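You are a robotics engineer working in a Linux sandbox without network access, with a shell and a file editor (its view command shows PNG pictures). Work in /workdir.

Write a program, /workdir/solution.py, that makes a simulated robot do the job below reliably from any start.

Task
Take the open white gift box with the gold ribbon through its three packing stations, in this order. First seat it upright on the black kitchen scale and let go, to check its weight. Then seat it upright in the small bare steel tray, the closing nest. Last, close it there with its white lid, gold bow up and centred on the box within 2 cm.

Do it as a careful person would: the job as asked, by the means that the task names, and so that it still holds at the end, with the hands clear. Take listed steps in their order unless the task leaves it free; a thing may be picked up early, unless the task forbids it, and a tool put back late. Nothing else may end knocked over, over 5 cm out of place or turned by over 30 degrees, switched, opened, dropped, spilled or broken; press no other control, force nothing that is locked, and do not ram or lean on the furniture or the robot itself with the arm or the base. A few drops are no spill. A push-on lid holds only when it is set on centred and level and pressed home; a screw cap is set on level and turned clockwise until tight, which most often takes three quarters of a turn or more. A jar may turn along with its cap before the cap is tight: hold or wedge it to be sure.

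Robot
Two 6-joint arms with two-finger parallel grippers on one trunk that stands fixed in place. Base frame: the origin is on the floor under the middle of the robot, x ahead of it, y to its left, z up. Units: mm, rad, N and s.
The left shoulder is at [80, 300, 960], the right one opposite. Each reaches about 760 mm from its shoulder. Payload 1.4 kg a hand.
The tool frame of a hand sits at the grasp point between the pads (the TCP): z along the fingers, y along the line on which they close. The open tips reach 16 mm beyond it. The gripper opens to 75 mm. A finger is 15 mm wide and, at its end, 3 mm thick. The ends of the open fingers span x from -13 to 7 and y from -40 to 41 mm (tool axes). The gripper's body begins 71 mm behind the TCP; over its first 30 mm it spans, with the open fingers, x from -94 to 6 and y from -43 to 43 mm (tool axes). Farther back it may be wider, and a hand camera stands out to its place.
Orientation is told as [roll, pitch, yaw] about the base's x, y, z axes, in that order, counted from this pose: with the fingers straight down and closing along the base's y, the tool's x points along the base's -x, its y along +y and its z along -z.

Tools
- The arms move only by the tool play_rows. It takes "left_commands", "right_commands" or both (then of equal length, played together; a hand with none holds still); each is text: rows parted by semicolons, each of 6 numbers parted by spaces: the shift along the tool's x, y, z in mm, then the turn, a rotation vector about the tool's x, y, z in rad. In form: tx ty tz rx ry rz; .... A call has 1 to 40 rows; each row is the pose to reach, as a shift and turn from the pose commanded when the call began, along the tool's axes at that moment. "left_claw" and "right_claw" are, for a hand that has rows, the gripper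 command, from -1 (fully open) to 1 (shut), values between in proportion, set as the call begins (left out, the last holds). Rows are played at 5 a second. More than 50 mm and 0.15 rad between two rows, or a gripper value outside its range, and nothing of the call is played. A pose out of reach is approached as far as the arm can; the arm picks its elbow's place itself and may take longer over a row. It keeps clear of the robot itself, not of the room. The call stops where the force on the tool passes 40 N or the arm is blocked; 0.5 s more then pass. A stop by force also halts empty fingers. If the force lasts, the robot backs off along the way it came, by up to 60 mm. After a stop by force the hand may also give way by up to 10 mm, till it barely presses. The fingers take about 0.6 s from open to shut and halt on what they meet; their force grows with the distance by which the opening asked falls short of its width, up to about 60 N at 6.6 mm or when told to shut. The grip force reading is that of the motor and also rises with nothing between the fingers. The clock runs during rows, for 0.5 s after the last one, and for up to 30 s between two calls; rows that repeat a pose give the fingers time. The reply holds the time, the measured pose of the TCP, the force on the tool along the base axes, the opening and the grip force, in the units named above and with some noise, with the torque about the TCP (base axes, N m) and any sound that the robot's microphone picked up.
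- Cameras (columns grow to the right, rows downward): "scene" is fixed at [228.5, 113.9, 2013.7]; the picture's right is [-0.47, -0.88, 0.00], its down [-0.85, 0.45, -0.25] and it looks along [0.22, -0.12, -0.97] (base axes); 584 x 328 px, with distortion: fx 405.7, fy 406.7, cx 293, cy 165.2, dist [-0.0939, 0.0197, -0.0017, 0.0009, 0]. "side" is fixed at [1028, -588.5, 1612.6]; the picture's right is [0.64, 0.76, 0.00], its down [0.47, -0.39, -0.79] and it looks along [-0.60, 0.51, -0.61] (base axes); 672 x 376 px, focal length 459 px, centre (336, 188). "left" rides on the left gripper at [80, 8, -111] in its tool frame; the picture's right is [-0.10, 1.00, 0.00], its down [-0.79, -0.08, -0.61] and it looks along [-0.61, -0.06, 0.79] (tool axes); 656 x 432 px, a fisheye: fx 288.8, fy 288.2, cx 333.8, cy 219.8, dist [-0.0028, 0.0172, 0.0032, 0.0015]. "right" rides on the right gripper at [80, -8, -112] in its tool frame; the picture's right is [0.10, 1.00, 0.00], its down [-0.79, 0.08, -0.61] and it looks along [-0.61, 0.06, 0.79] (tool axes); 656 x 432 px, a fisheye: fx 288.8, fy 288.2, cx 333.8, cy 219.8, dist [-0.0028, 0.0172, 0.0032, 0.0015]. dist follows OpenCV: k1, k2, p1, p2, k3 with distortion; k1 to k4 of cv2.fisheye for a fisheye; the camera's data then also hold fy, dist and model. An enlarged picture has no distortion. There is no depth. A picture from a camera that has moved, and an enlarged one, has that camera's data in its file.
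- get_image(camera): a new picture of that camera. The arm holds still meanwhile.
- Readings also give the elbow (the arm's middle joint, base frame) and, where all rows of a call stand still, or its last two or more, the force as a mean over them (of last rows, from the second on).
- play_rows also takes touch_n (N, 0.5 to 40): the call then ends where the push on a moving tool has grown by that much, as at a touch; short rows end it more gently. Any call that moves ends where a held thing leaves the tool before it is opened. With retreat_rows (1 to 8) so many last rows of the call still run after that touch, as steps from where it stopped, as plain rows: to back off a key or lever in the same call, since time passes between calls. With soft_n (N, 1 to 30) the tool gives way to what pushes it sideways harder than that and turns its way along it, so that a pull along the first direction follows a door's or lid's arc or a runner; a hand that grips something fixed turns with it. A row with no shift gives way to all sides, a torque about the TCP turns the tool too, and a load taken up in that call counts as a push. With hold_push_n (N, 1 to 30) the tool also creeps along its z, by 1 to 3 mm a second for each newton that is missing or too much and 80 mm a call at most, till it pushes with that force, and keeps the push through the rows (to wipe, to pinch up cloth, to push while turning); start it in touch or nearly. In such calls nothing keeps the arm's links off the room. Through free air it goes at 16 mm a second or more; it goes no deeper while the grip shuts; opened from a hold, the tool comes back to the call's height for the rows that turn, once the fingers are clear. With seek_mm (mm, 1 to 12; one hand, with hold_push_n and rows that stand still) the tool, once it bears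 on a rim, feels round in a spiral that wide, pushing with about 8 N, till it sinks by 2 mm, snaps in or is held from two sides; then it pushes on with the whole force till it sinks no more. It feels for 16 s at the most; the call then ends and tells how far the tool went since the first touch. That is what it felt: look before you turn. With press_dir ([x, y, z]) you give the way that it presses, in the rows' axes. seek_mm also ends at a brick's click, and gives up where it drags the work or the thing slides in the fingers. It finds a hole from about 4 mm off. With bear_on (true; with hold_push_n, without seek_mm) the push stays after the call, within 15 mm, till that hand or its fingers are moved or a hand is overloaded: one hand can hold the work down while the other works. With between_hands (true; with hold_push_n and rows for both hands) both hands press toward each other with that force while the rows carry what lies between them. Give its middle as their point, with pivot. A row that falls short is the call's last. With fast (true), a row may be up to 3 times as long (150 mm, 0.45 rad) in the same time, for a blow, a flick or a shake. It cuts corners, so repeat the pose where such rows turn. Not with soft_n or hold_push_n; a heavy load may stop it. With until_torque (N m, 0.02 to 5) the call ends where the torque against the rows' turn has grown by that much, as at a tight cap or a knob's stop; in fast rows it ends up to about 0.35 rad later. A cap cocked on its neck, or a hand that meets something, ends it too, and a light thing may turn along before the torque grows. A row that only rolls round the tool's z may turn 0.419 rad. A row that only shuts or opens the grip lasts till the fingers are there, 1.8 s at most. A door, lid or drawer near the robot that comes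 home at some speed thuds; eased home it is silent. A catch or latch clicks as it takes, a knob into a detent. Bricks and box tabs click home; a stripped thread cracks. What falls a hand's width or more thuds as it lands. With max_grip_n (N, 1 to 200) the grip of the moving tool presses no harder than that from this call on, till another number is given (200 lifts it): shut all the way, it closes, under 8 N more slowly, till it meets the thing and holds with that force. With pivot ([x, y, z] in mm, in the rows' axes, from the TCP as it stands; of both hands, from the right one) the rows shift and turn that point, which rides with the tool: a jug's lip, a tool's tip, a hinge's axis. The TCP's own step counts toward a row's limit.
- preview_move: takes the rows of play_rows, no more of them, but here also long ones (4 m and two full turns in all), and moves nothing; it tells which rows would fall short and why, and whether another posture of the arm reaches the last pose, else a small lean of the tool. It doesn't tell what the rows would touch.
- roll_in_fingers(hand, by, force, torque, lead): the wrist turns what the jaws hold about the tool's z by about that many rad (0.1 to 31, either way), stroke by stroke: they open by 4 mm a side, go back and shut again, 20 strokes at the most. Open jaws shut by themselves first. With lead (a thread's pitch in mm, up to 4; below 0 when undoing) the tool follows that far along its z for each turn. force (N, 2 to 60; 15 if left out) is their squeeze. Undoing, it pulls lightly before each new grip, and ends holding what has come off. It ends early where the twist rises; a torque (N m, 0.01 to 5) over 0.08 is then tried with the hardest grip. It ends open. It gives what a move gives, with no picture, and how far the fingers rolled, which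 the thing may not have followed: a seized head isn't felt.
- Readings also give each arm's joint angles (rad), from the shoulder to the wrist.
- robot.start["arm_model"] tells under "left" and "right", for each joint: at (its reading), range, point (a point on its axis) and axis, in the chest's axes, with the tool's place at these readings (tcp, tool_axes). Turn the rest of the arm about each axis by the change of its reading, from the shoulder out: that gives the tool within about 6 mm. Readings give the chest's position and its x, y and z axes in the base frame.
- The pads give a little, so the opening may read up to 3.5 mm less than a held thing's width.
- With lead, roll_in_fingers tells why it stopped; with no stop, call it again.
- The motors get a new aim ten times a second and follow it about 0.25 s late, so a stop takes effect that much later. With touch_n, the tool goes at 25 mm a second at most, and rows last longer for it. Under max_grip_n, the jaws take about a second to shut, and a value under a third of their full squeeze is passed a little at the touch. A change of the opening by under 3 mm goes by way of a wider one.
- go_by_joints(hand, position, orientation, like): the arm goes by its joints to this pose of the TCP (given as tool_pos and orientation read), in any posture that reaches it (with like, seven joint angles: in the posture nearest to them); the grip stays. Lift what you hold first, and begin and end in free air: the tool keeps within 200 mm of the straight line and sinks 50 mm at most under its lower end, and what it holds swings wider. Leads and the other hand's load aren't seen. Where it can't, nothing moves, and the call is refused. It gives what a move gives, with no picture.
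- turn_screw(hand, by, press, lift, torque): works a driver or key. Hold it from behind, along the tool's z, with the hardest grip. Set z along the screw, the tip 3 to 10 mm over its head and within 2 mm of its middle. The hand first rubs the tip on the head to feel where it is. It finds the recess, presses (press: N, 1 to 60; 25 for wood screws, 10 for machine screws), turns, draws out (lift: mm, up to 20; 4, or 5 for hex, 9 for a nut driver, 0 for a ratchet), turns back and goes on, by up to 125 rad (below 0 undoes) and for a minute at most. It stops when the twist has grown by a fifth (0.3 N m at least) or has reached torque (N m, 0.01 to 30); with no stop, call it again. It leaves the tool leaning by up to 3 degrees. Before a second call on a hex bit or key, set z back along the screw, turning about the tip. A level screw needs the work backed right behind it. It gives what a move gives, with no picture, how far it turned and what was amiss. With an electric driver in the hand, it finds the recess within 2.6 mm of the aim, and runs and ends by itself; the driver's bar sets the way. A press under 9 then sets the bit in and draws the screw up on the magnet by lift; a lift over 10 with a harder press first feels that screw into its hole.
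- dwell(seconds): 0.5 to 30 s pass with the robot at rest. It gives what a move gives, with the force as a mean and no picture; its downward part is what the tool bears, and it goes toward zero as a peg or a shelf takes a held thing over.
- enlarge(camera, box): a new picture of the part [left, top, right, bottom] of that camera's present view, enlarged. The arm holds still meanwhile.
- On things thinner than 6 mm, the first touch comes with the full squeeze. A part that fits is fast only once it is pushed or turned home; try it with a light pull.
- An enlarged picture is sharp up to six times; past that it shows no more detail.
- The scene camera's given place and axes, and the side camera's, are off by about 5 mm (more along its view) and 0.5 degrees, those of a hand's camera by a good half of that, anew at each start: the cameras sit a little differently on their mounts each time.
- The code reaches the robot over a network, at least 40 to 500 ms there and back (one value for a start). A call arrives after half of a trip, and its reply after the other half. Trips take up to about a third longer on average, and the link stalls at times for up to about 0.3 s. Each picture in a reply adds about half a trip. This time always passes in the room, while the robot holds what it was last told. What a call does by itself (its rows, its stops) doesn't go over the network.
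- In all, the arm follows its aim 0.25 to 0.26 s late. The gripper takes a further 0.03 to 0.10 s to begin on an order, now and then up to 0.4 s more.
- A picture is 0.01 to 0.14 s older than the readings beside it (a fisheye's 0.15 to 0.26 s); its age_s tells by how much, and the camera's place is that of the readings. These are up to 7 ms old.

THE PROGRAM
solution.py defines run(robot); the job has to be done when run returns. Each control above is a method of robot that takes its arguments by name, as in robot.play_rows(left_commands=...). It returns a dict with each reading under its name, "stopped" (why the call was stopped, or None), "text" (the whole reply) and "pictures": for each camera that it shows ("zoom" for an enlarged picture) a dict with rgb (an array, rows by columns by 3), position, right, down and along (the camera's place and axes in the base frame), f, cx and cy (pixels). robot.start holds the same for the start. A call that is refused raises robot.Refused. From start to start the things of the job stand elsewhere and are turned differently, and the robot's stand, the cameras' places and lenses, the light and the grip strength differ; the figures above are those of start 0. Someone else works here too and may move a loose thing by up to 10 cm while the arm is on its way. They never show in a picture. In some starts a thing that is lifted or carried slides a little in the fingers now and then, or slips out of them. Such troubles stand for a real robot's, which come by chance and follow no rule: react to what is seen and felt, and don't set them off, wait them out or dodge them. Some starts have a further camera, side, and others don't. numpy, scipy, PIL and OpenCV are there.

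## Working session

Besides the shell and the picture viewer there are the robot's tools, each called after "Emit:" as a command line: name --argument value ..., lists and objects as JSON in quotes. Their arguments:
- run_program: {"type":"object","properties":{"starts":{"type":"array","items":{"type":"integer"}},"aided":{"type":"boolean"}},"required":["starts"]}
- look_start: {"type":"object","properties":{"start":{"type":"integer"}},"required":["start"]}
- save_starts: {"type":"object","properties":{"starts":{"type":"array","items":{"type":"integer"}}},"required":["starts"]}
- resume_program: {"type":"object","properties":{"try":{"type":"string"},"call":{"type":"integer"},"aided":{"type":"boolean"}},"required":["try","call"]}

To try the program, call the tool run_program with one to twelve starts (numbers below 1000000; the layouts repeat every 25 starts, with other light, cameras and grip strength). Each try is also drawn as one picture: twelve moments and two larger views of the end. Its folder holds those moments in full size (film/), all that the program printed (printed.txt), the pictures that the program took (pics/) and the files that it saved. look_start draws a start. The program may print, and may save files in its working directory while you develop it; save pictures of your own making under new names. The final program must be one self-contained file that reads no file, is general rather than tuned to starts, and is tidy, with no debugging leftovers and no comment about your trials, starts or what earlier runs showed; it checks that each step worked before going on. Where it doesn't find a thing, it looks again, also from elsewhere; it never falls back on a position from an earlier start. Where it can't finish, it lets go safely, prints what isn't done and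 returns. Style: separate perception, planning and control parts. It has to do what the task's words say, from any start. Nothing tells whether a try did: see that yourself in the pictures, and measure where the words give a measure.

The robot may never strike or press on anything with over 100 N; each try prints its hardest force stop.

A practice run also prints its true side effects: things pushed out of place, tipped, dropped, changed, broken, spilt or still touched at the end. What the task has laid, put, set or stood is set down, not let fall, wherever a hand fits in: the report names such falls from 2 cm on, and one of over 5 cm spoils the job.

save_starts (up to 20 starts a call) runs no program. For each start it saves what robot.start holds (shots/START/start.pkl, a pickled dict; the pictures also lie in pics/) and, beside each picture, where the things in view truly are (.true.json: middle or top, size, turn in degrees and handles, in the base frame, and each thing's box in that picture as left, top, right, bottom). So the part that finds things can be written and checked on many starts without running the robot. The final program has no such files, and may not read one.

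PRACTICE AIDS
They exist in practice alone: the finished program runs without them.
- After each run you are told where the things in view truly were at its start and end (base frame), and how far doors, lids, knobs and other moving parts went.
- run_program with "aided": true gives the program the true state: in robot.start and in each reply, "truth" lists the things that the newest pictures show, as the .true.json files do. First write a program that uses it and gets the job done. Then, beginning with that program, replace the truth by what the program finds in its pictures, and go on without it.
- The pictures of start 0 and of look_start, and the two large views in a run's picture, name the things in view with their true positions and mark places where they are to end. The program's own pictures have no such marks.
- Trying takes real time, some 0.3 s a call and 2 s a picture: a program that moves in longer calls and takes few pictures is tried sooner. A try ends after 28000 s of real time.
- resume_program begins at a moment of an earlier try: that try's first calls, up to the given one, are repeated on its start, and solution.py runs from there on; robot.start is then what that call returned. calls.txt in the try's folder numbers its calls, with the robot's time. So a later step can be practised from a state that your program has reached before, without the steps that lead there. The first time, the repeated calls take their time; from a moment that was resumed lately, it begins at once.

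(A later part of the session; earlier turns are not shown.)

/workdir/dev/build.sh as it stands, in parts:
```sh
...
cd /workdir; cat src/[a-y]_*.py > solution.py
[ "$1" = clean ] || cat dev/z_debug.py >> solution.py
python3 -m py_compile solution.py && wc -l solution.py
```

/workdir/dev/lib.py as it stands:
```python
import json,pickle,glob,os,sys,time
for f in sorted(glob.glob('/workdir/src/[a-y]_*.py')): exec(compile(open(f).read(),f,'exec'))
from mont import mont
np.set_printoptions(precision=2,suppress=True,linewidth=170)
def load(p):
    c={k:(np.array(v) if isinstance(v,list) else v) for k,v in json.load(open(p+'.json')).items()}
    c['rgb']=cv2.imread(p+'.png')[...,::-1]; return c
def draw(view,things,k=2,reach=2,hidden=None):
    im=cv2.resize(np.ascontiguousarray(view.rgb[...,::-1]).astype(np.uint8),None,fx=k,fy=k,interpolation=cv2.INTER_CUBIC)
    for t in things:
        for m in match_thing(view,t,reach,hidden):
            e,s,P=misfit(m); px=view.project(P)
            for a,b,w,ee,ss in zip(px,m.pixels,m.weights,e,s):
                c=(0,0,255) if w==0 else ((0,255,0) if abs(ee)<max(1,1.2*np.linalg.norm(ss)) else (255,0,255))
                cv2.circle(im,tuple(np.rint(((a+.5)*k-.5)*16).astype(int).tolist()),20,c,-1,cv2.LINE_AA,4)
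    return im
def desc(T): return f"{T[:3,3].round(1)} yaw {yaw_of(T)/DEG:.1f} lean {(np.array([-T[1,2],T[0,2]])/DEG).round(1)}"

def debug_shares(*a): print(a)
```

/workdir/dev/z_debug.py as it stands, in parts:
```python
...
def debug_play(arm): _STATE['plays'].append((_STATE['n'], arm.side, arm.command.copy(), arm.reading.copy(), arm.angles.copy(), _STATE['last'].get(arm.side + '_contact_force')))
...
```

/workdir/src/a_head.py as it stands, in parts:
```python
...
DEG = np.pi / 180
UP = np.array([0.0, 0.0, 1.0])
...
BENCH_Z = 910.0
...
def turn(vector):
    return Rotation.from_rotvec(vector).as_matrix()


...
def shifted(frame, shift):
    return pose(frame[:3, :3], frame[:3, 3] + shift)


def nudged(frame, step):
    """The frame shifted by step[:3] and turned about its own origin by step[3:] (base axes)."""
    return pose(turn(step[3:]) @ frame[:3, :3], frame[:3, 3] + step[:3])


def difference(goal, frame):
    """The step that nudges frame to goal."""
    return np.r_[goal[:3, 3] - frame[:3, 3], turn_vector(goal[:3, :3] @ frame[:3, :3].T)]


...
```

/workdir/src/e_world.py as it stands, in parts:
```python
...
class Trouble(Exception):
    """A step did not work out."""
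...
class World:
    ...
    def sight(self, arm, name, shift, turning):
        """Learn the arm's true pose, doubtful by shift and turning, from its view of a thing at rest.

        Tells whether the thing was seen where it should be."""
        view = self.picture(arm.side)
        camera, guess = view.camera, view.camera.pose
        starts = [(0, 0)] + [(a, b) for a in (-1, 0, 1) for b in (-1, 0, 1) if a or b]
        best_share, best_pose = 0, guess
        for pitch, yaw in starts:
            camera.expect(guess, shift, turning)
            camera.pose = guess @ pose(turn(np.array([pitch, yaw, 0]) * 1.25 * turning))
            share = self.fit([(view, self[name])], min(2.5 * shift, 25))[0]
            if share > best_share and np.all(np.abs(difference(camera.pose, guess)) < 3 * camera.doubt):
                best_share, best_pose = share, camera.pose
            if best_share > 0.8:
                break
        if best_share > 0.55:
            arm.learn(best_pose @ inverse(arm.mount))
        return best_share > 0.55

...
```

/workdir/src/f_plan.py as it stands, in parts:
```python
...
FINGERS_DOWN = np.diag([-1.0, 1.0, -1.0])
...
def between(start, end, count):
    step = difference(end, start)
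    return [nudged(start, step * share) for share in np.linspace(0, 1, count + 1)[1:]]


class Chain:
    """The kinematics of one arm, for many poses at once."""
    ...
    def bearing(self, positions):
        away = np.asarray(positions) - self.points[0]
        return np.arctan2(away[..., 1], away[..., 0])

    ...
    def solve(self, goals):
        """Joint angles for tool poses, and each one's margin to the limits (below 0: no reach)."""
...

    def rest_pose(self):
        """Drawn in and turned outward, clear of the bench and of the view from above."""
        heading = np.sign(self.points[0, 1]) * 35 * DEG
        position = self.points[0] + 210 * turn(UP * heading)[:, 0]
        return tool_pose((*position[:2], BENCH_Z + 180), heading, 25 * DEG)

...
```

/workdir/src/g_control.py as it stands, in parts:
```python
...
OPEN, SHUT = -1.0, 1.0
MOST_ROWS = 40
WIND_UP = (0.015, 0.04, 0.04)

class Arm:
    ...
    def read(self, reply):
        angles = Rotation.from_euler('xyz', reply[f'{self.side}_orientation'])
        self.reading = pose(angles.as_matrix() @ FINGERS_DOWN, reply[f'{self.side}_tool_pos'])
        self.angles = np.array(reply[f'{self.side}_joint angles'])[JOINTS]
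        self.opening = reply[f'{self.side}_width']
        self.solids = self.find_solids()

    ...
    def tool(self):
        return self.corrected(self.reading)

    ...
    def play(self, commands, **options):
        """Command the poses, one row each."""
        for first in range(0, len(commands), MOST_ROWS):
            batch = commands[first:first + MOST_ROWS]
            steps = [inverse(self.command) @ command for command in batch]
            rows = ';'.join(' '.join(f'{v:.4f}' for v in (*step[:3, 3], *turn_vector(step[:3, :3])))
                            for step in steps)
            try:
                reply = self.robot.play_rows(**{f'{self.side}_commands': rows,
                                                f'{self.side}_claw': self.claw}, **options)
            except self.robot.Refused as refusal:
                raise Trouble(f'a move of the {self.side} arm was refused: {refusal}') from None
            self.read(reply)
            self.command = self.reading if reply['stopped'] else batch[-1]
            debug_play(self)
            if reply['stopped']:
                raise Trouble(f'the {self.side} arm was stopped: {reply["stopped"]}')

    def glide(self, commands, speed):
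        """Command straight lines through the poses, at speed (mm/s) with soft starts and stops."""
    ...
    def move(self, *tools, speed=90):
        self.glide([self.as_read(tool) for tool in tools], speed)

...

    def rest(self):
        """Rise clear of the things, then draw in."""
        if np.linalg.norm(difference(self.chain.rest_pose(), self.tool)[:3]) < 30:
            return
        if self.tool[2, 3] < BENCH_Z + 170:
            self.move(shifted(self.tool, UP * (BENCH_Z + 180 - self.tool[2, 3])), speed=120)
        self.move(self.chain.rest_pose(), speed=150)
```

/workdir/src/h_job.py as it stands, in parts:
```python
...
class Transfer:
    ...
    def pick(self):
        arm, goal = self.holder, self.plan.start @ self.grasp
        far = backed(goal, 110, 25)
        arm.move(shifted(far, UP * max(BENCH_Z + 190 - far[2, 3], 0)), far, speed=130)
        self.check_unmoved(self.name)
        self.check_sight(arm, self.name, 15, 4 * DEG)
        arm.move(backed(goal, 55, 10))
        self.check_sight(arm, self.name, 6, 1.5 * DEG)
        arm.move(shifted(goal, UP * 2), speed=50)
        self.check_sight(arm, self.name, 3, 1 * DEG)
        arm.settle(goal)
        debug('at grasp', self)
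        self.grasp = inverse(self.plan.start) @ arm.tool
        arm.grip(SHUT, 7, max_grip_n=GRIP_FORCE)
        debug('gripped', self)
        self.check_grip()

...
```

View /workdir/v/m.png

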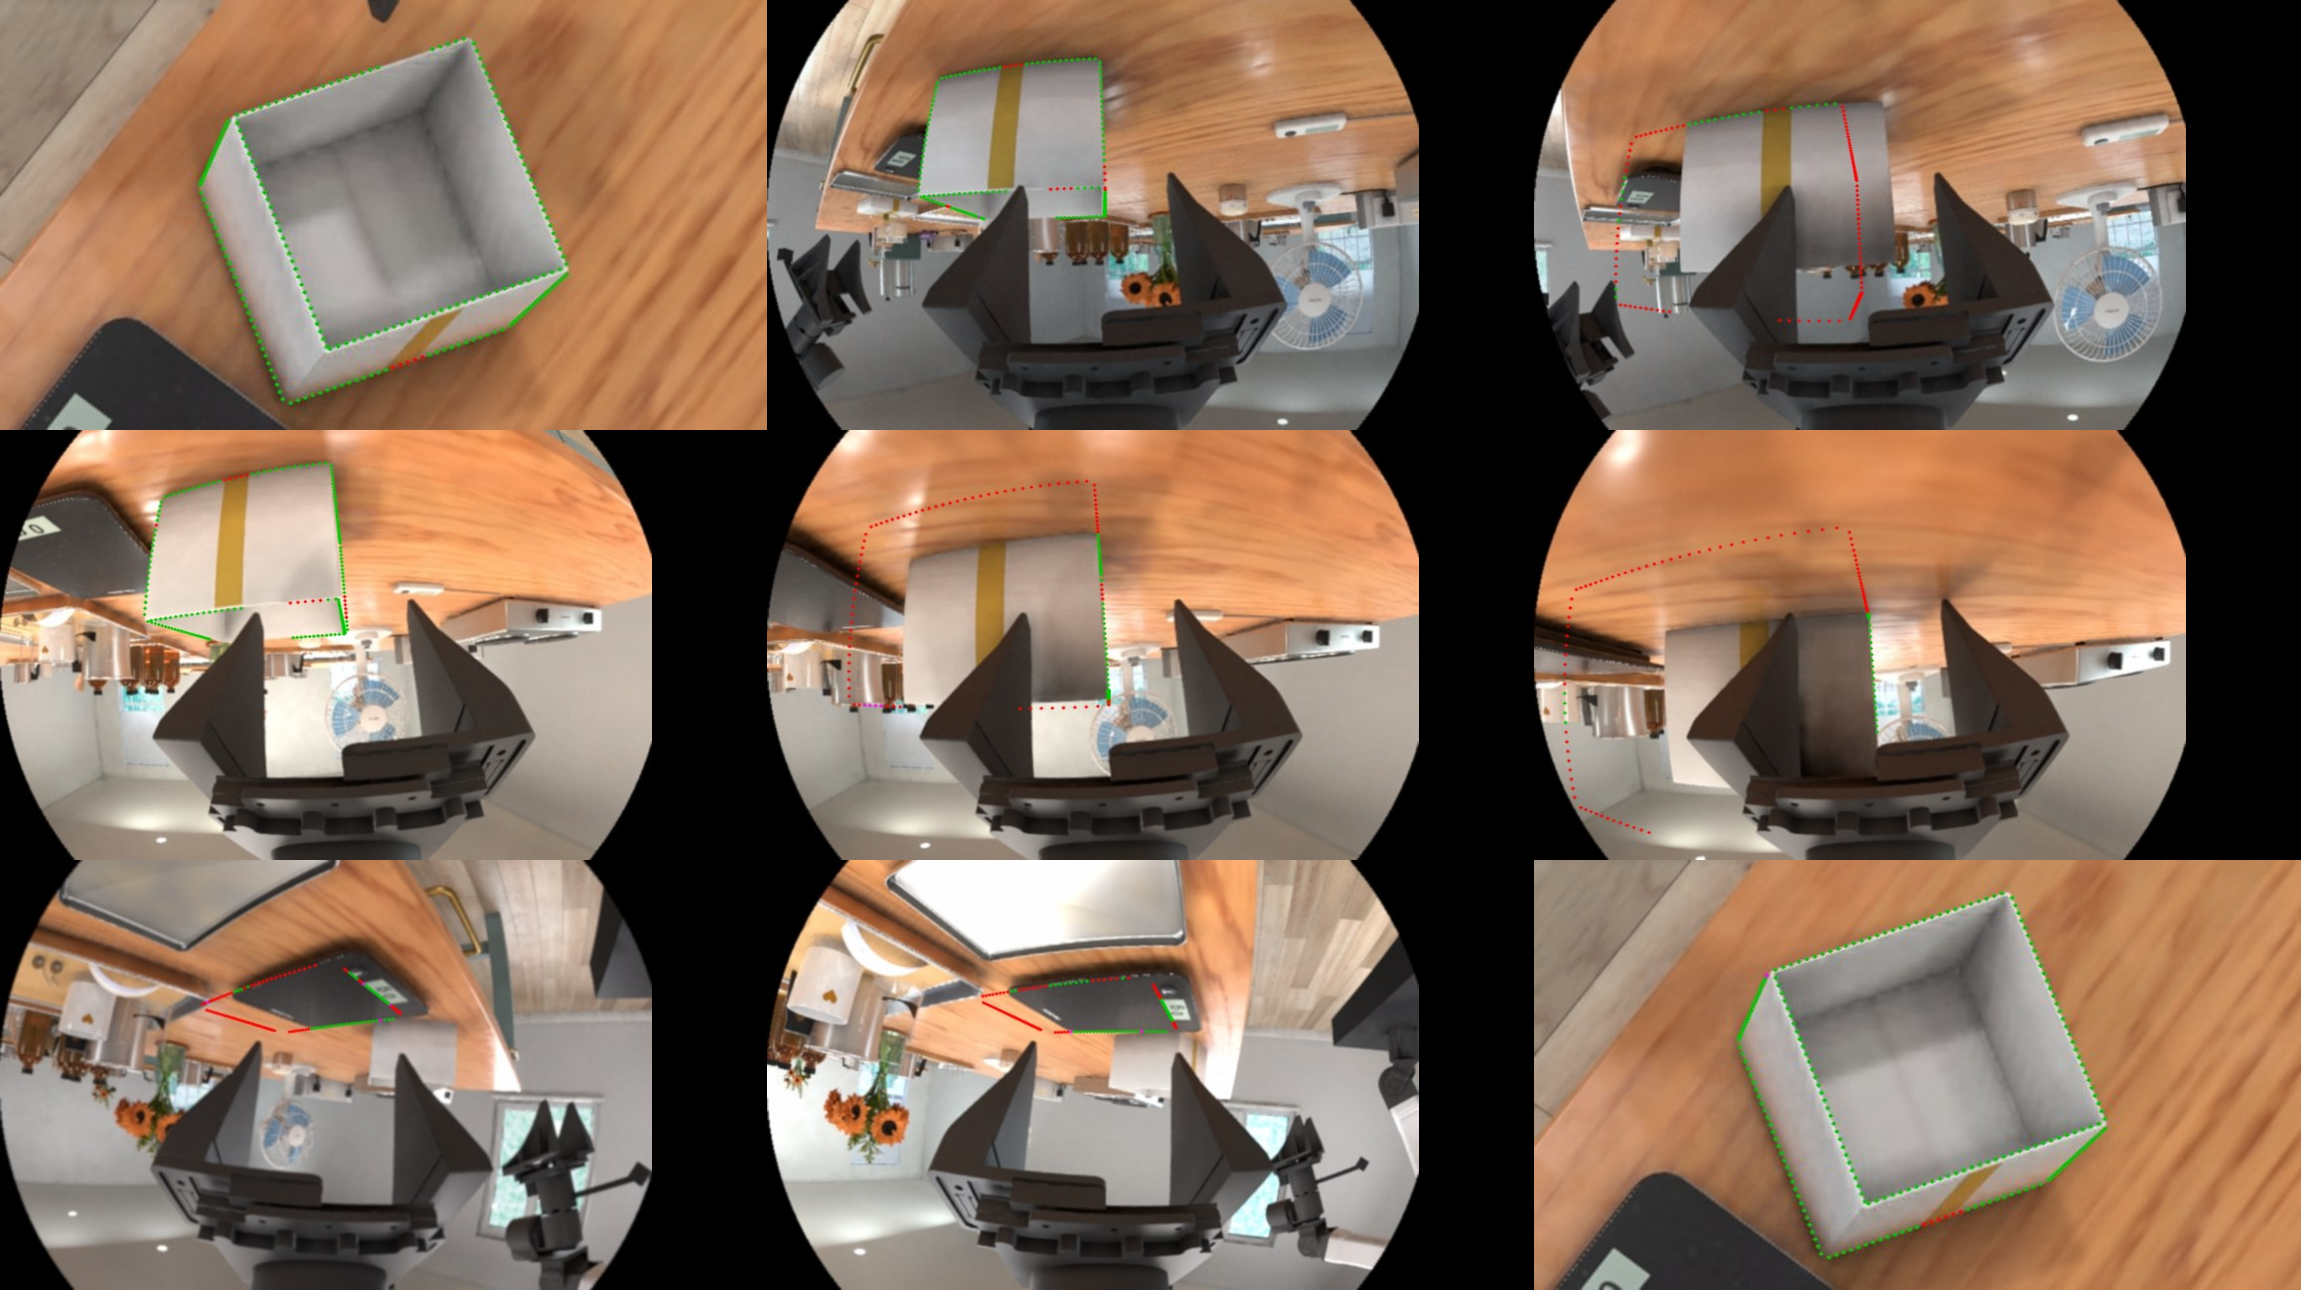

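```bash
cd /workdir; python3 - <<'EOF'
def sub(path, old, new):
    s=open(path).read(); assert s.count(old)==1,(path,old,s.count(old)); open(path,'w').write(s.replace(old,new))
sub('src/g_control.py','''            self.command = self.reading if reply['stopped'] else batch[-1]
            debug_play(self)
            if reply['stopped']:
                raise Trouble(f'the {self.side} arm was stopped: {reply["stopped"]}')
''','''            short = 'out of reach' in reply['text'] \\
                or np.linalg.norm(difference(batch[-1], self.reading)[:3]) > MOST_LAG
            self.command = self.reading if short or reply['stopped'] else batch[-1]
            debug_play(self)
            if short or reply['stopped']:
                raise Trouble(f'the {self.side} arm ended a move early: {reply["stopped"] or "out of reach"}')
''')
sub('src/g_control.py','MOST_ROWS = 40\n','MOST_ROWS, MOST_LAG = 40, 32.0\n')
s=open('src/g_control.py').read(); a=s.index('    def rest(self)')
s=s[:a]+'''    def rest(self):
        """Rise clear of the things, then draw in; by the joints if the straight way fails."""
        goal = self.chain.rest_pose()
        if np.linalg.norm(difference(goal, self.reading)[:3]) < 20:
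            return
        try:
            if self.reading[2, 3] < goal[2, 3] - 10:
                self.glide([self.chain.raised(self.reading, goal[2, 3])], 120)
            self.glide([goal], 150)
        except Trouble:
            if self.reading[2, 3] < BENCH_Z + 110:
                raise
            self.swing(goal)

    def swing(self, goal):
        orientation = Rotation.from_matrix(goal[:3, :3] @ FINGERS_DOWN).as_euler('xyz')
        try:
            self.read(self.robot.go_by_joints(hand=self.side, position=goal[:3, 3].tolist(),
                                              orientation=orientation.tolist()))
        except self.robot.Refused as refusal:
            raise Trouble(f'the {self.side} arm cannot draw in: {refusal}') from None
        self.command = self.reading
'''
open('src/g_control.py','w').write(s)
sub('src/f_plan.py','''    def rest_pose(self):''','''    def raised(self, tool, z):
        """The tool at least at height z, tilted forward as far as the arm needs to get there."""
        high = shifted(tool, UP * max(z - tool[2, 3], 0))
        across = turn(UP * self.bearing(tool[:3, 3]))[:, 1]
        options = [nudged(high, np.r_[0, 0, 0, -across * tilt * DEG]) for tilt in range(0, 41, 5)]
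        return options[np.argmax(np.minimum(self.solve(options)[1], 0.12))]

    def rest_pose(self):''')
sub('src/h_job.py','''        arm.move(shifted(far, UP * max(BENCH_Z + 190 - far[2, 3], 0)), far, speed=130)''','''        arm.move(arm.chain.raised(far, BENCH_Z + 190), far, speed=130)''')
sub('src/e_world.py','''        if best_share > 0.55:
            arm.learn''','''        debug_shares([best_share], 0)
        if best_share > 0.55:
            arm.learn''')
sub('dev/z_debug.py','''np.round(_STATE['fits'][-1]['result'], 2), 'shift\'''','''_STATE.pop('shares'), 'shift\'''')
EOF
dev/build.sh;  python3 - <<'EOF'
import sys; sys.path.insert(0,'/workdir/dev')
from lib import *
for s in (0,3,5):
  d=pickle.load(open(f'/workdir/shots/{s}/start.pkl','rb'))
  for h in('left','right'):
    c=Chain(d,h); t=c.tool; r=c.raised(t,1090); w=[t]+between(t,r,5)+between(r,c.rest_pose(),5); print(t[:3,3].round(),r[:3,2],c.solve(w)[1])
EOF
```

```text
1435 solution.py
[ 306.  302. 1033.] [ 0.43  0.01 -0.9 ] [0.01 0.04 0.08 0.11 0.15 0.19 0.18 0.17 0.16 0.15 0.15]
[ 238. -461. 1034.] [ 0.32 -0.28 -0.9 ] [0.01 0.04 0.07 0.11 0.15 0.19 0.18 0.17 0.16 0.15 0.15]
[306. 298. 884.] [ 0.42 -0.01 -0.91] [0.6  0.51 0.43 0.34 0.27 0.19 0.18 0.16 0.15 0.15 0.15]
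[ 300. -244.  884.] [ 0.42  0.1  -0.9 ] [0.61 0.52 0.43 0.35 0.27 0.2  0.17 0.15 0.13 0.13 0.15]
[ 210.  515. 1035.] [ 0.2   0.3  -0.93] [0.01 0.04 0.06 0.09 0.11 0.14 0.13 0.13 0.13 0.14 0.15]
[ 238. -461. 1034.] [ 0.32 -0.28 -0.9 ] [0.01 0.04 0.08 0.11 0.15 0.2  0.18 0.17 0.16 0.15 0.15]
```

Emit:
run_program --starts '[5,6]' --aided true

```text
start 5: the program ran to its end; ended at 432 s after 323 calls; force stops 0; side effects: drip tray was pushed out of place; picture: runs/010_start5/film.png
truly, at the start (base frame, mm): gift box middle [484.0, 390.0, 958.0], turned -123.0 degrees; kitchen scale pan top [528.0, 200.0, 928.0], turned -90.0 degrees; drip tray top [451.0, -36.0, 912.0], turned -4.0 degrees; box lid middle [523.0, -252.0, 936.0], turned 173.0 degrees; tool drawer middle [537.0, -530.0, 829.0], slid to 0.0 (shut 0.0, open 300.0); kitchen scale tare button middle [424.0, 145.0, 929.0], slid to -0.0 (shut 0.0, open 2.0); kitchen scale middle [510.0, 200.0, 919.0], turned -90.0 degrees
truly, at the end (base frame, mm): gift box middle [435.0, 44.0, 962.0], turned -97.0 degrees; kitchen scale pan top [528.0, 200.0, 928.0], turned -90.0 degrees; drip tray top [437.0, 46.0, 912.0], turned -8.0 degrees; box lid middle [565.0, -238.0, 951.0], turned 170.0 degrees; kitchen scale tare button middle [424.0, 146.0, 929.0], slid to -0.0 (shut 0.0, open 2.0); kitchen scale middle [510.0, 200.0, 919.0], turned -90.0 degrees; tool drawer middle [537.0, -530.0, 829.0], slid to 0.0 (shut 0.0, open 300.0); label drawer middle [537.0, 230.0, 829.0], slid to 0.0 (shut 0.0, open 300.0)
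truly, parts that move: tool drawer slides from 0 (shut) to 300 (open) mm: 0 at the start, 0 to 0 on the way, 0 at the end; kitchen scale tare button slides from 0 (shut) to 2 (open) mm: -0 at the start, -0 to -0 on the way, -0 at the end; label drawer slides from 0 (shut) to 300 (open) mm: 0 at the start, 0 to 0 on the way, 0 at the end; thermometer key slides from 0 (shut) to 2 (open) mm: -0 at the start, -0 to -0 on the way, -0 at the end; dial turns from 0 (shut) to 355 (open) degrees: 0 at the start, 0 to 0 on the way, 0 at the end
Trouble: the box does not go down onto the tray.
Trouble: the left hand does not see the box where it was.
Trouble: the box has been moved.
Trouble: the right arm ended a move early: stopped in row 11 (right hand): the held thing left the tool; the commanded pose is now the measured one.
Trouble: the box is not where it should be.
Trouble: the box is not where it should be.
Trouble: the box is no longer seated in the tray.
Not done: seat the box in the tray; close the box with its lid.

start 6: the program ran to its end; ended at 262 s after 202 calls; force stops 0; side effects: none; picture: runs/010_start6/film.png
truly, at the start (base frame, mm): gift box middle [536.0, 299.0, 958.0], turned 106.0 degrees; kitchen scale pan top [578.0, 100.0, 928.0], turned -90.0 degrees; drip tray top [536.0, -94.0, 912.0], turned -7.0 degrees; box lid middle [526.0, -286.0, 936.0], turned 101.0 degrees; kitchen scale tare button middle [474.0, 45.0, 929.0], slid to -0.0 (shut 0.0, open 2.0); drip tray middle [536.0, -97.0, 915.0], turned -7.0 degrees; kitchen scale middle [560.0, 100.0, 919.0], turned -90.0 degrees; label drawer middle [587.0, 130.0, 829.0], slid to 0.0 (shut 0.0, open 300.0); tool drawer middle [587.0, -630.0, 829.0], slid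 to 0.0 (shut 0.0, open 300.0)
truly, at the end (base frame, mm): gift box middle [539.0, -99.0, 962.0], turned 83.0 degrees; kitchen scale pan top [578.0, 100.0, 928.0], turned -90.0 degrees; drip tray top [536.0, -94.0, 912.0], turned -7.0 degrees; box lid middle [538.0, -100.0, 1011.0], turned 173.0 degrees
truly, parts that move: kitchen scale tare button slides from 0 (shut) to 2 (open) mm: -0 at the start, -0 to -0 on the way, -0 at the end; label drawer slides from 0 (shut) to 300 (open) mm: 0 at the start, 0 to 0 on the way, 0 at the end; tool drawer slides from 0 (shut) to 300 (open) mm: 0 at the start, 0 to 0 on the way, 0 at the end; thermometer key slides from 0 (shut) to 2 (open) mm: -0 at the start, -0 to -0 on the way, -0 at the end
Trouble: the left hand does not see the box where it was.
Trouble: the right arm ended a move early: out of reach.
Trouble: the box is not where it should be.
```

```bash
cd /workdir; grep -v 'confirm .* True' runs/010_start6/debug.txt | cut -c1-230
```

```text
[20] sight right scale True tries 7 [0.9]x0 shift [ 3.3 -6.9 -7.4] twist [ 1.1  3.  -3.9]
[23] sight left box True tries 1 [0.99]x0 shift [ 1.8 -5.   4.5] twist [ 0.7 -0.6  0.5]
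[25] sight left box True tries 1 [0.92]x0 shift [ 1.6 -6.9  6.1] twist [ 0.5 -0.7  0.7]
[27] sight left box True tries 2 [0.92]x0 shift [-0.2 -5.8  5.2] twist [ 0.9 -1.5  0.5]
[29] at grasp box [531.6 294.  910. ] y16.1 l[ 0. -0.] off [ 62.1 218.1 -18. ]  | T ([536.0, 299.0, 958.0], 106.0, 0, 910.0) | lag [-1.5 -0.8 -0.8] w 75.0 g [ 0. 64. 67.] 45.0
[30] gripped box [531.6 294.  910. ] y16.1 l[ 0. -0.] off [ 62.1 218.1 -18. ]  | T ([535.0, 302.0, 959.0], 106.0, 0, 910.0) | lag [-1.4 -1.4 -0.7] w 2.3 g [-0. 65. 66.] 44.8
[31] lifted box [531.6 294.  910. ] y16.1 l[ 0. -0.] off [ 62.1 218.1 -18. ]  | T ([532.0, 302.0, 996.0], 106.0, 2, 945.0) | lag [ -2.8  -0.3 -10.6] w 2.3 g [-0. 65. 66.] 44.8
[36] watch box [571.7  99.7 939.8] y0.1 l[0.9 1.1] off [ 3.3  3.2 14. ] [0.97 0.97 1.   0.74]x1 | T ([576.0, 103.0, 990.0], 90.0, 2, 938.0) | lag [-2.4  0.9 -6.8] w 2.3 g [-2. 63. 70.] 44.5
[39] watch box [573.2  94.9 931.1] y0.0 l[-0.1  0.5] off [1.8 1.8 3.8] [0.97 0.97 1.   0.74]x1 | T ([577.0, 99.0, 982.0], 90.0, 1, 932.0) | lag [-3.3 -0.4 -9.9] w 2.3 g [-1. 64. 70.] 44.5
[42] watch box [576.6  94.5 926.6] y0.0 l[-0.4 -0.1] off [ 1.9  2.2 -0.8] [0.97 0.97 1.   0.73]x1 | T ([580.0, 99.0, 977.0], 90.0, 0, 928.0) | lag [-0.4 -0.6 -6.8] w 2.3 g [-1. 63. 70.] 44.6
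[49] done box [576.9  94.7 926.2] y-0.0 l[-0.4 -0.4] off [ 2.6  2.2 -0.8] [0.98 0.98 1.   0.72]x1 | T ([580.0, 99.0, 976.0], 90.0, 0, 928.0) | lag [ 1.5 -0.3 -0.8] w 74.6 g [-1. 63. 70.] 44.6
[58] sight right tray True tries 1 [1.]x0 shift [ 3.5 -6.9 -7.7] twist [ 0.2  2.3 -2.9]
[61] sight left box True tries 1 [0.96]x0 shift [ 0.9 -7.6  4.1] twist [ 0.3 -0.5  0.6]
[63] sight left box True tries 9 [0.66]x0 shift [ 14.4 -19.1   6.8] twist [ 1.3 -0.1  1.4]
[65] sight left box False tries 9 [0.37]x0 shift [ 14.4 -19.1   6.8] twist [ 1.3 -0.1  1.4]
[68] TROUBLE the left hand does not see the box where it was 
[70] confirm box False [0.1, 0.1] [575.8  94.9 928. ] y0.2 l[-0. -0.]
[79] sight right tray True tries 1 [1.]x0 shift [ 3.6 -7.3 -7.2] twist [ 0.1  2.4 -2.9]
[82] sight left box True tries 1 [0.96]x0 shift [ 0.3 -7.6  4.5] twist [ 0.2 -0.7  0.6]
[84] sight left box True tries 1 [0.89]x0 shift [-0.5 -8.4  4.6] twist [ 0.1 -0.6  0.9]
[86] sight left box True tries 1 [0.91]x0 shift [-1.  -6.9  4.7] twist [ 0.6 -1.3  0.7]
[87] at grasp box [554.3 116.3 928. ] y0.2 l[-0. -0.] off [ 12.7 225.2  16. ]  | T ([558.0, 120.0, 976.0], 90.0, 0, 928.0) | lag [-3.9  0.4 -1.4] w 74.6 g [ 0. 64. 67.] 50.0
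[88] gripped box [554.3 116.3 928. ] y0.2 l[-0. -0.] off [ 12.7 225.2  16. ]  | T ([558.0, 122.0, 977.0], 90.0, 0, 928.0) | lag [-2.3 -0.3  0.4] w 2.4 g [-0. 64. 66.] 50.1
[89] lifted box [554.3 116.3 928. ] y0.2 l[-0. -0.] off [ 12.7 225.2  16. ]  | T ([552.0, 124.0, 994.0], 90.0, 2, 942.0) | lag [ -4.3   0.5 -11.4] w 2.4 g [-0. 64. 66.] 50.1
[94] watch box [529.1 -96.2 930.6] y-6.9 l[1.6 1.6] off [ 5.3  3.  22.3] [0.96 0.97 0.7  0.96]x1 | T ([533.0, -95.0, 980.0], 83.0, 2, 927.0) | lag [ -2.6   0.3 -12.9] w 2.4 g [-1. 63. 73.] 50.5
[97] watch box [531.7 -99.7 924.9] y-6.8 l[0.  0.5] off [ 2.2  0.6 13.5] [0.96 0.95 0.65 0.96]x1 | T ([535.0, -97.0, 974.0], 83.0, 1, 924.0) | lag [ -3.   -0.6 -14.8] w 2.4 g [ 0. 63. 73.] 50.5
[100] watch box [ 536.3 -100.2  914.9] y-6.8 l[ 0.  -0.5] off [2.5 0.4 3.5] [0.9  0.83 0.68 0.96]x1 | T ([539.0, -98.0, 963.0], 83.0, 1, 914.0) | lag [-0.  -1.8 -8.3] w 2.4 g [ 0. 62. 71.] 50.6
[107] done box [ 536.3 -101.   913.5] y-6.7 l[-0.  -0.3] off [2.7 1.3 1.9] [0.97 0.79 1.   0.96]x1 | T ([539.0, -99.0, 962.0], 83.0, 0, 914.0) | lag [-0.5 -1.3  0.5] w 75.0 g [ 0. 62. 71.] 50.6
[116] sight left box False tries 9 [0.49]x0 shift [-1.  -6.9  4.7] twist [ 0.6 -1.3  0.7]
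[117] TEXT ['right hand out of reach, approached as far as the arm can: row 4 (row 4: joint 4 at its end (1 is at the shoulder); short by 10.0 mm and 0.0 rad)']
[117] TROUBLE the right arm ended a move early: out of reach 
[127] sight left box True tries 9 [0.76]x0 shift [ -0.3 -10.9   2.2] twist [-0.4 -0.8  1.3]
[130] sight right lid True tries 2 [0.87]x0 shift [-9.5 -5.7 -4.2] twist [ 0.8 -1.5 -5.7]
[132] sight right lid True tries 9 [0.76]x0 shift [-10.2  -4.5  -5.2] twist [ 1.1 -1.1 -5.5]
[134] sight right lid True tries 9 [0.67]x0 shift [-11.7  -3.6  -4.1] twist [ 1.8 -0.4 -5.3]
[135] at grasp lid [ 524.4 -288.7  910. ] y101.4 l[-0. -0.] off [ 33.3 211.4 -74. ]  | T ([526.0, -286.0, 936.0], 101.0, 0, 910.0) | lag [ 1.9 -2.6  6.8] w 75.0 g [ 5.  1. 45.] 50.0
[136] gripped lid [ 524.4 -288.7  910. ] y101.4 l[-0. -0.] off [ 33.3 211.4 -74. ]  | T ([532.0, -285.0, 936.0], 123.0, 0, 910.0) | lag [ 2.  -2.3  4.5] w 16.9 g [ 5.  1. 45.] 49.9
[137] lifted lid [ 524.4 -288.7  910. ] y101.4 l[-0. -0.] off [ 33.3 211.4 -74. ]  | T ([531.0, -285.0, 1071.0], 123.0, 0, 1045.0) | lag [-0.3 -2.2  1.8] w 16.9 g [ 5.  1. 45.] 49.9
[142] watch lid [ 544.1 -103.6 1022.2] y172.1 l[-1.6  3. ] off [ 9.6  2.4 43.6] [0.82 0.79 0.87 0.61]x1 | T ([548.0, -101.0, 1049.0], 172.0, 3, 1019.0) | lag [ 1.6 -1.6 -7. ] w 16.9 g [14.  2. 48.] 51.7
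[152] TROUBLE the box is not where it should be [0.82 0.8  0.62 0.57]x3
[154] confirm lid False [0.34, 0.18] [ 536.  -101.7 1017.2] y173.2 l[-0.2 -0.2]
[163] sight left box True tries 1 [0.84]x0 shift [  0.4 -11.6   1.7] twist [-0.3 -0.7  1.4]
[165] confirm lid False [0.6, 0.6] [ 525.5 -281.3  910. ] y124.8 l[-0. -0.]
[167] confirm lid False [0.46, 0.46] [480. -95. 984.] y84.0 l[-0.  0.]
[168] sight right lid True tries 1 [0.83]x0 shift [-10.5  -9.5  -5.9] twist [ 1.4 -0.3 -5.1]
[170] sight right lid True tries 1 [0.8]x0 shift [-10.   -7.1  -5.4] twist [ 1.2 -0.1 -5.1]
[172] sight right lid True tries 1 [0.83]x0 shift [-9.8 -6.  -6.4] twist [ 1.5  0.1 -5.2]
[173] at grasp lid [ 525.5 -281.3  910. ] y124.8 l[-0. -0.] off [ 69.6 239.9 -74. ]  | T ([527.0, -279.0, 936.0], 125.0, 0, 910.0) | lag [ 1.8 -1.3  5.5] w 74.8 g [ 5.  1. 46.] 45.0
[174] gripped lid [ 525.5 -281.3  910. ] y124.8 l[-0. -0.] off [ 69.6 239.9 -74. ]  | T ([531.0, -275.0, 936.0], 137.0, 0, 910.0) | lag [ 1.6 -1.7  3.3] w 17.0 g [ 4. -0. 45.] 45.1
[175] lifted lid [ 525.5 -281.3  910. ] y124.8 l[-0. -0.] off [ 69.6 239.9 -74. ]  | T ([531.0, -275.0, 1070.0], 136.0, 0, 1044.0) | lag [-0.4 -0.5  0.8] w 17.0 g [ 4. -0. 45.] 45.1
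[180] watch lid [ 541.3 -100.4 1023. ] y172.2 l[-1.8  2.3] off [ 6.   2.9 43.7] [0.8  0.77 0.84 0.6 ]x1 | T ([544.0, -98.0, 1050.0], 172.0, 2, 1021.0) | lag [ 1.  -1.  -7.5] w 17.0 g [10.  4. 47.] 46.3
[183] watch lid [ 536.  -101.7 1013.9] y173.3 l[0.3 0. ] off [ 0.6  1.3 30.3] [0.69 0.81 0.68 0.61]x3 | T ([538.0, -100.0, 1043.0], 173.0, 1, 1015.0) | lag [ 0.8 -1.3 -6.8] w 17.0 g [10.  4. 49.] 46.5
[186] watch lid [ 536.8 -101.  1014.6] y173.5 l[-0.   0.2] off [ 0.4  0.5 30.9] [0.69 0.81 0.7  0.58]x3 | T ([538.0, -99.0, 1044.0], 173.0, 1, 1016.0) | lag [ 1.6 -1.4 -7.3] w 17.0 g [10.  4. 49.] 46.4
[189] watch lid [ 537.2 -101.1  998.9] y173.5 l[0.1 0.3] off [ 0.7  0.7 15.2] [0.63 0.82 0.62 0.76]x3 | T ([539.0, -99.0, 1028.0], 173.0, 1, 1001.0) | lag [ 1.4 -0.9 -7. ] w 17.0 g [11.  3. 49.] 46.4
[192] watch lid [ 537.  -101.3  987.6] y173.5 l[0.1 0.1] off [0.8 0.9 3.8] [0.65 0.77 0.52 0.73]x3 | T ([539.0, -99.0, 1017.0], 173.0, 1, 990.0) | lag [ 1.4 -1.2 -7.4] w 17.0 g [11.  3. 49.] 46.3
[195] watch lid [ 538.3 -101.1  982.6] y173.5 l[ 0.6 -0.6] off [ 1.8  0.6 -0. ] [0.77 0.79 0.55 0.74]x3 | T ([539.0, -99.0, 1012.0], 173.0, 1, 985.0) | lag [ 1.9 -0.9 -3.3] w 17.0 g [11.  3. 50.] 46.1
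[201] done lid [ 537.2 -102.7  981.8] y173.5 l[-0.5 -0.2] off [ 1.2  1.6 -1.4] [0.71 0.75 0.85 0.77]x1 | T ([538.0, -100.0, 1011.0], 173.0, 0, 985.0) | lag [ 2.2 -2.9  2. ] w 75.0 g [11.  3. 50.] 46.1
[202] real time 812
```

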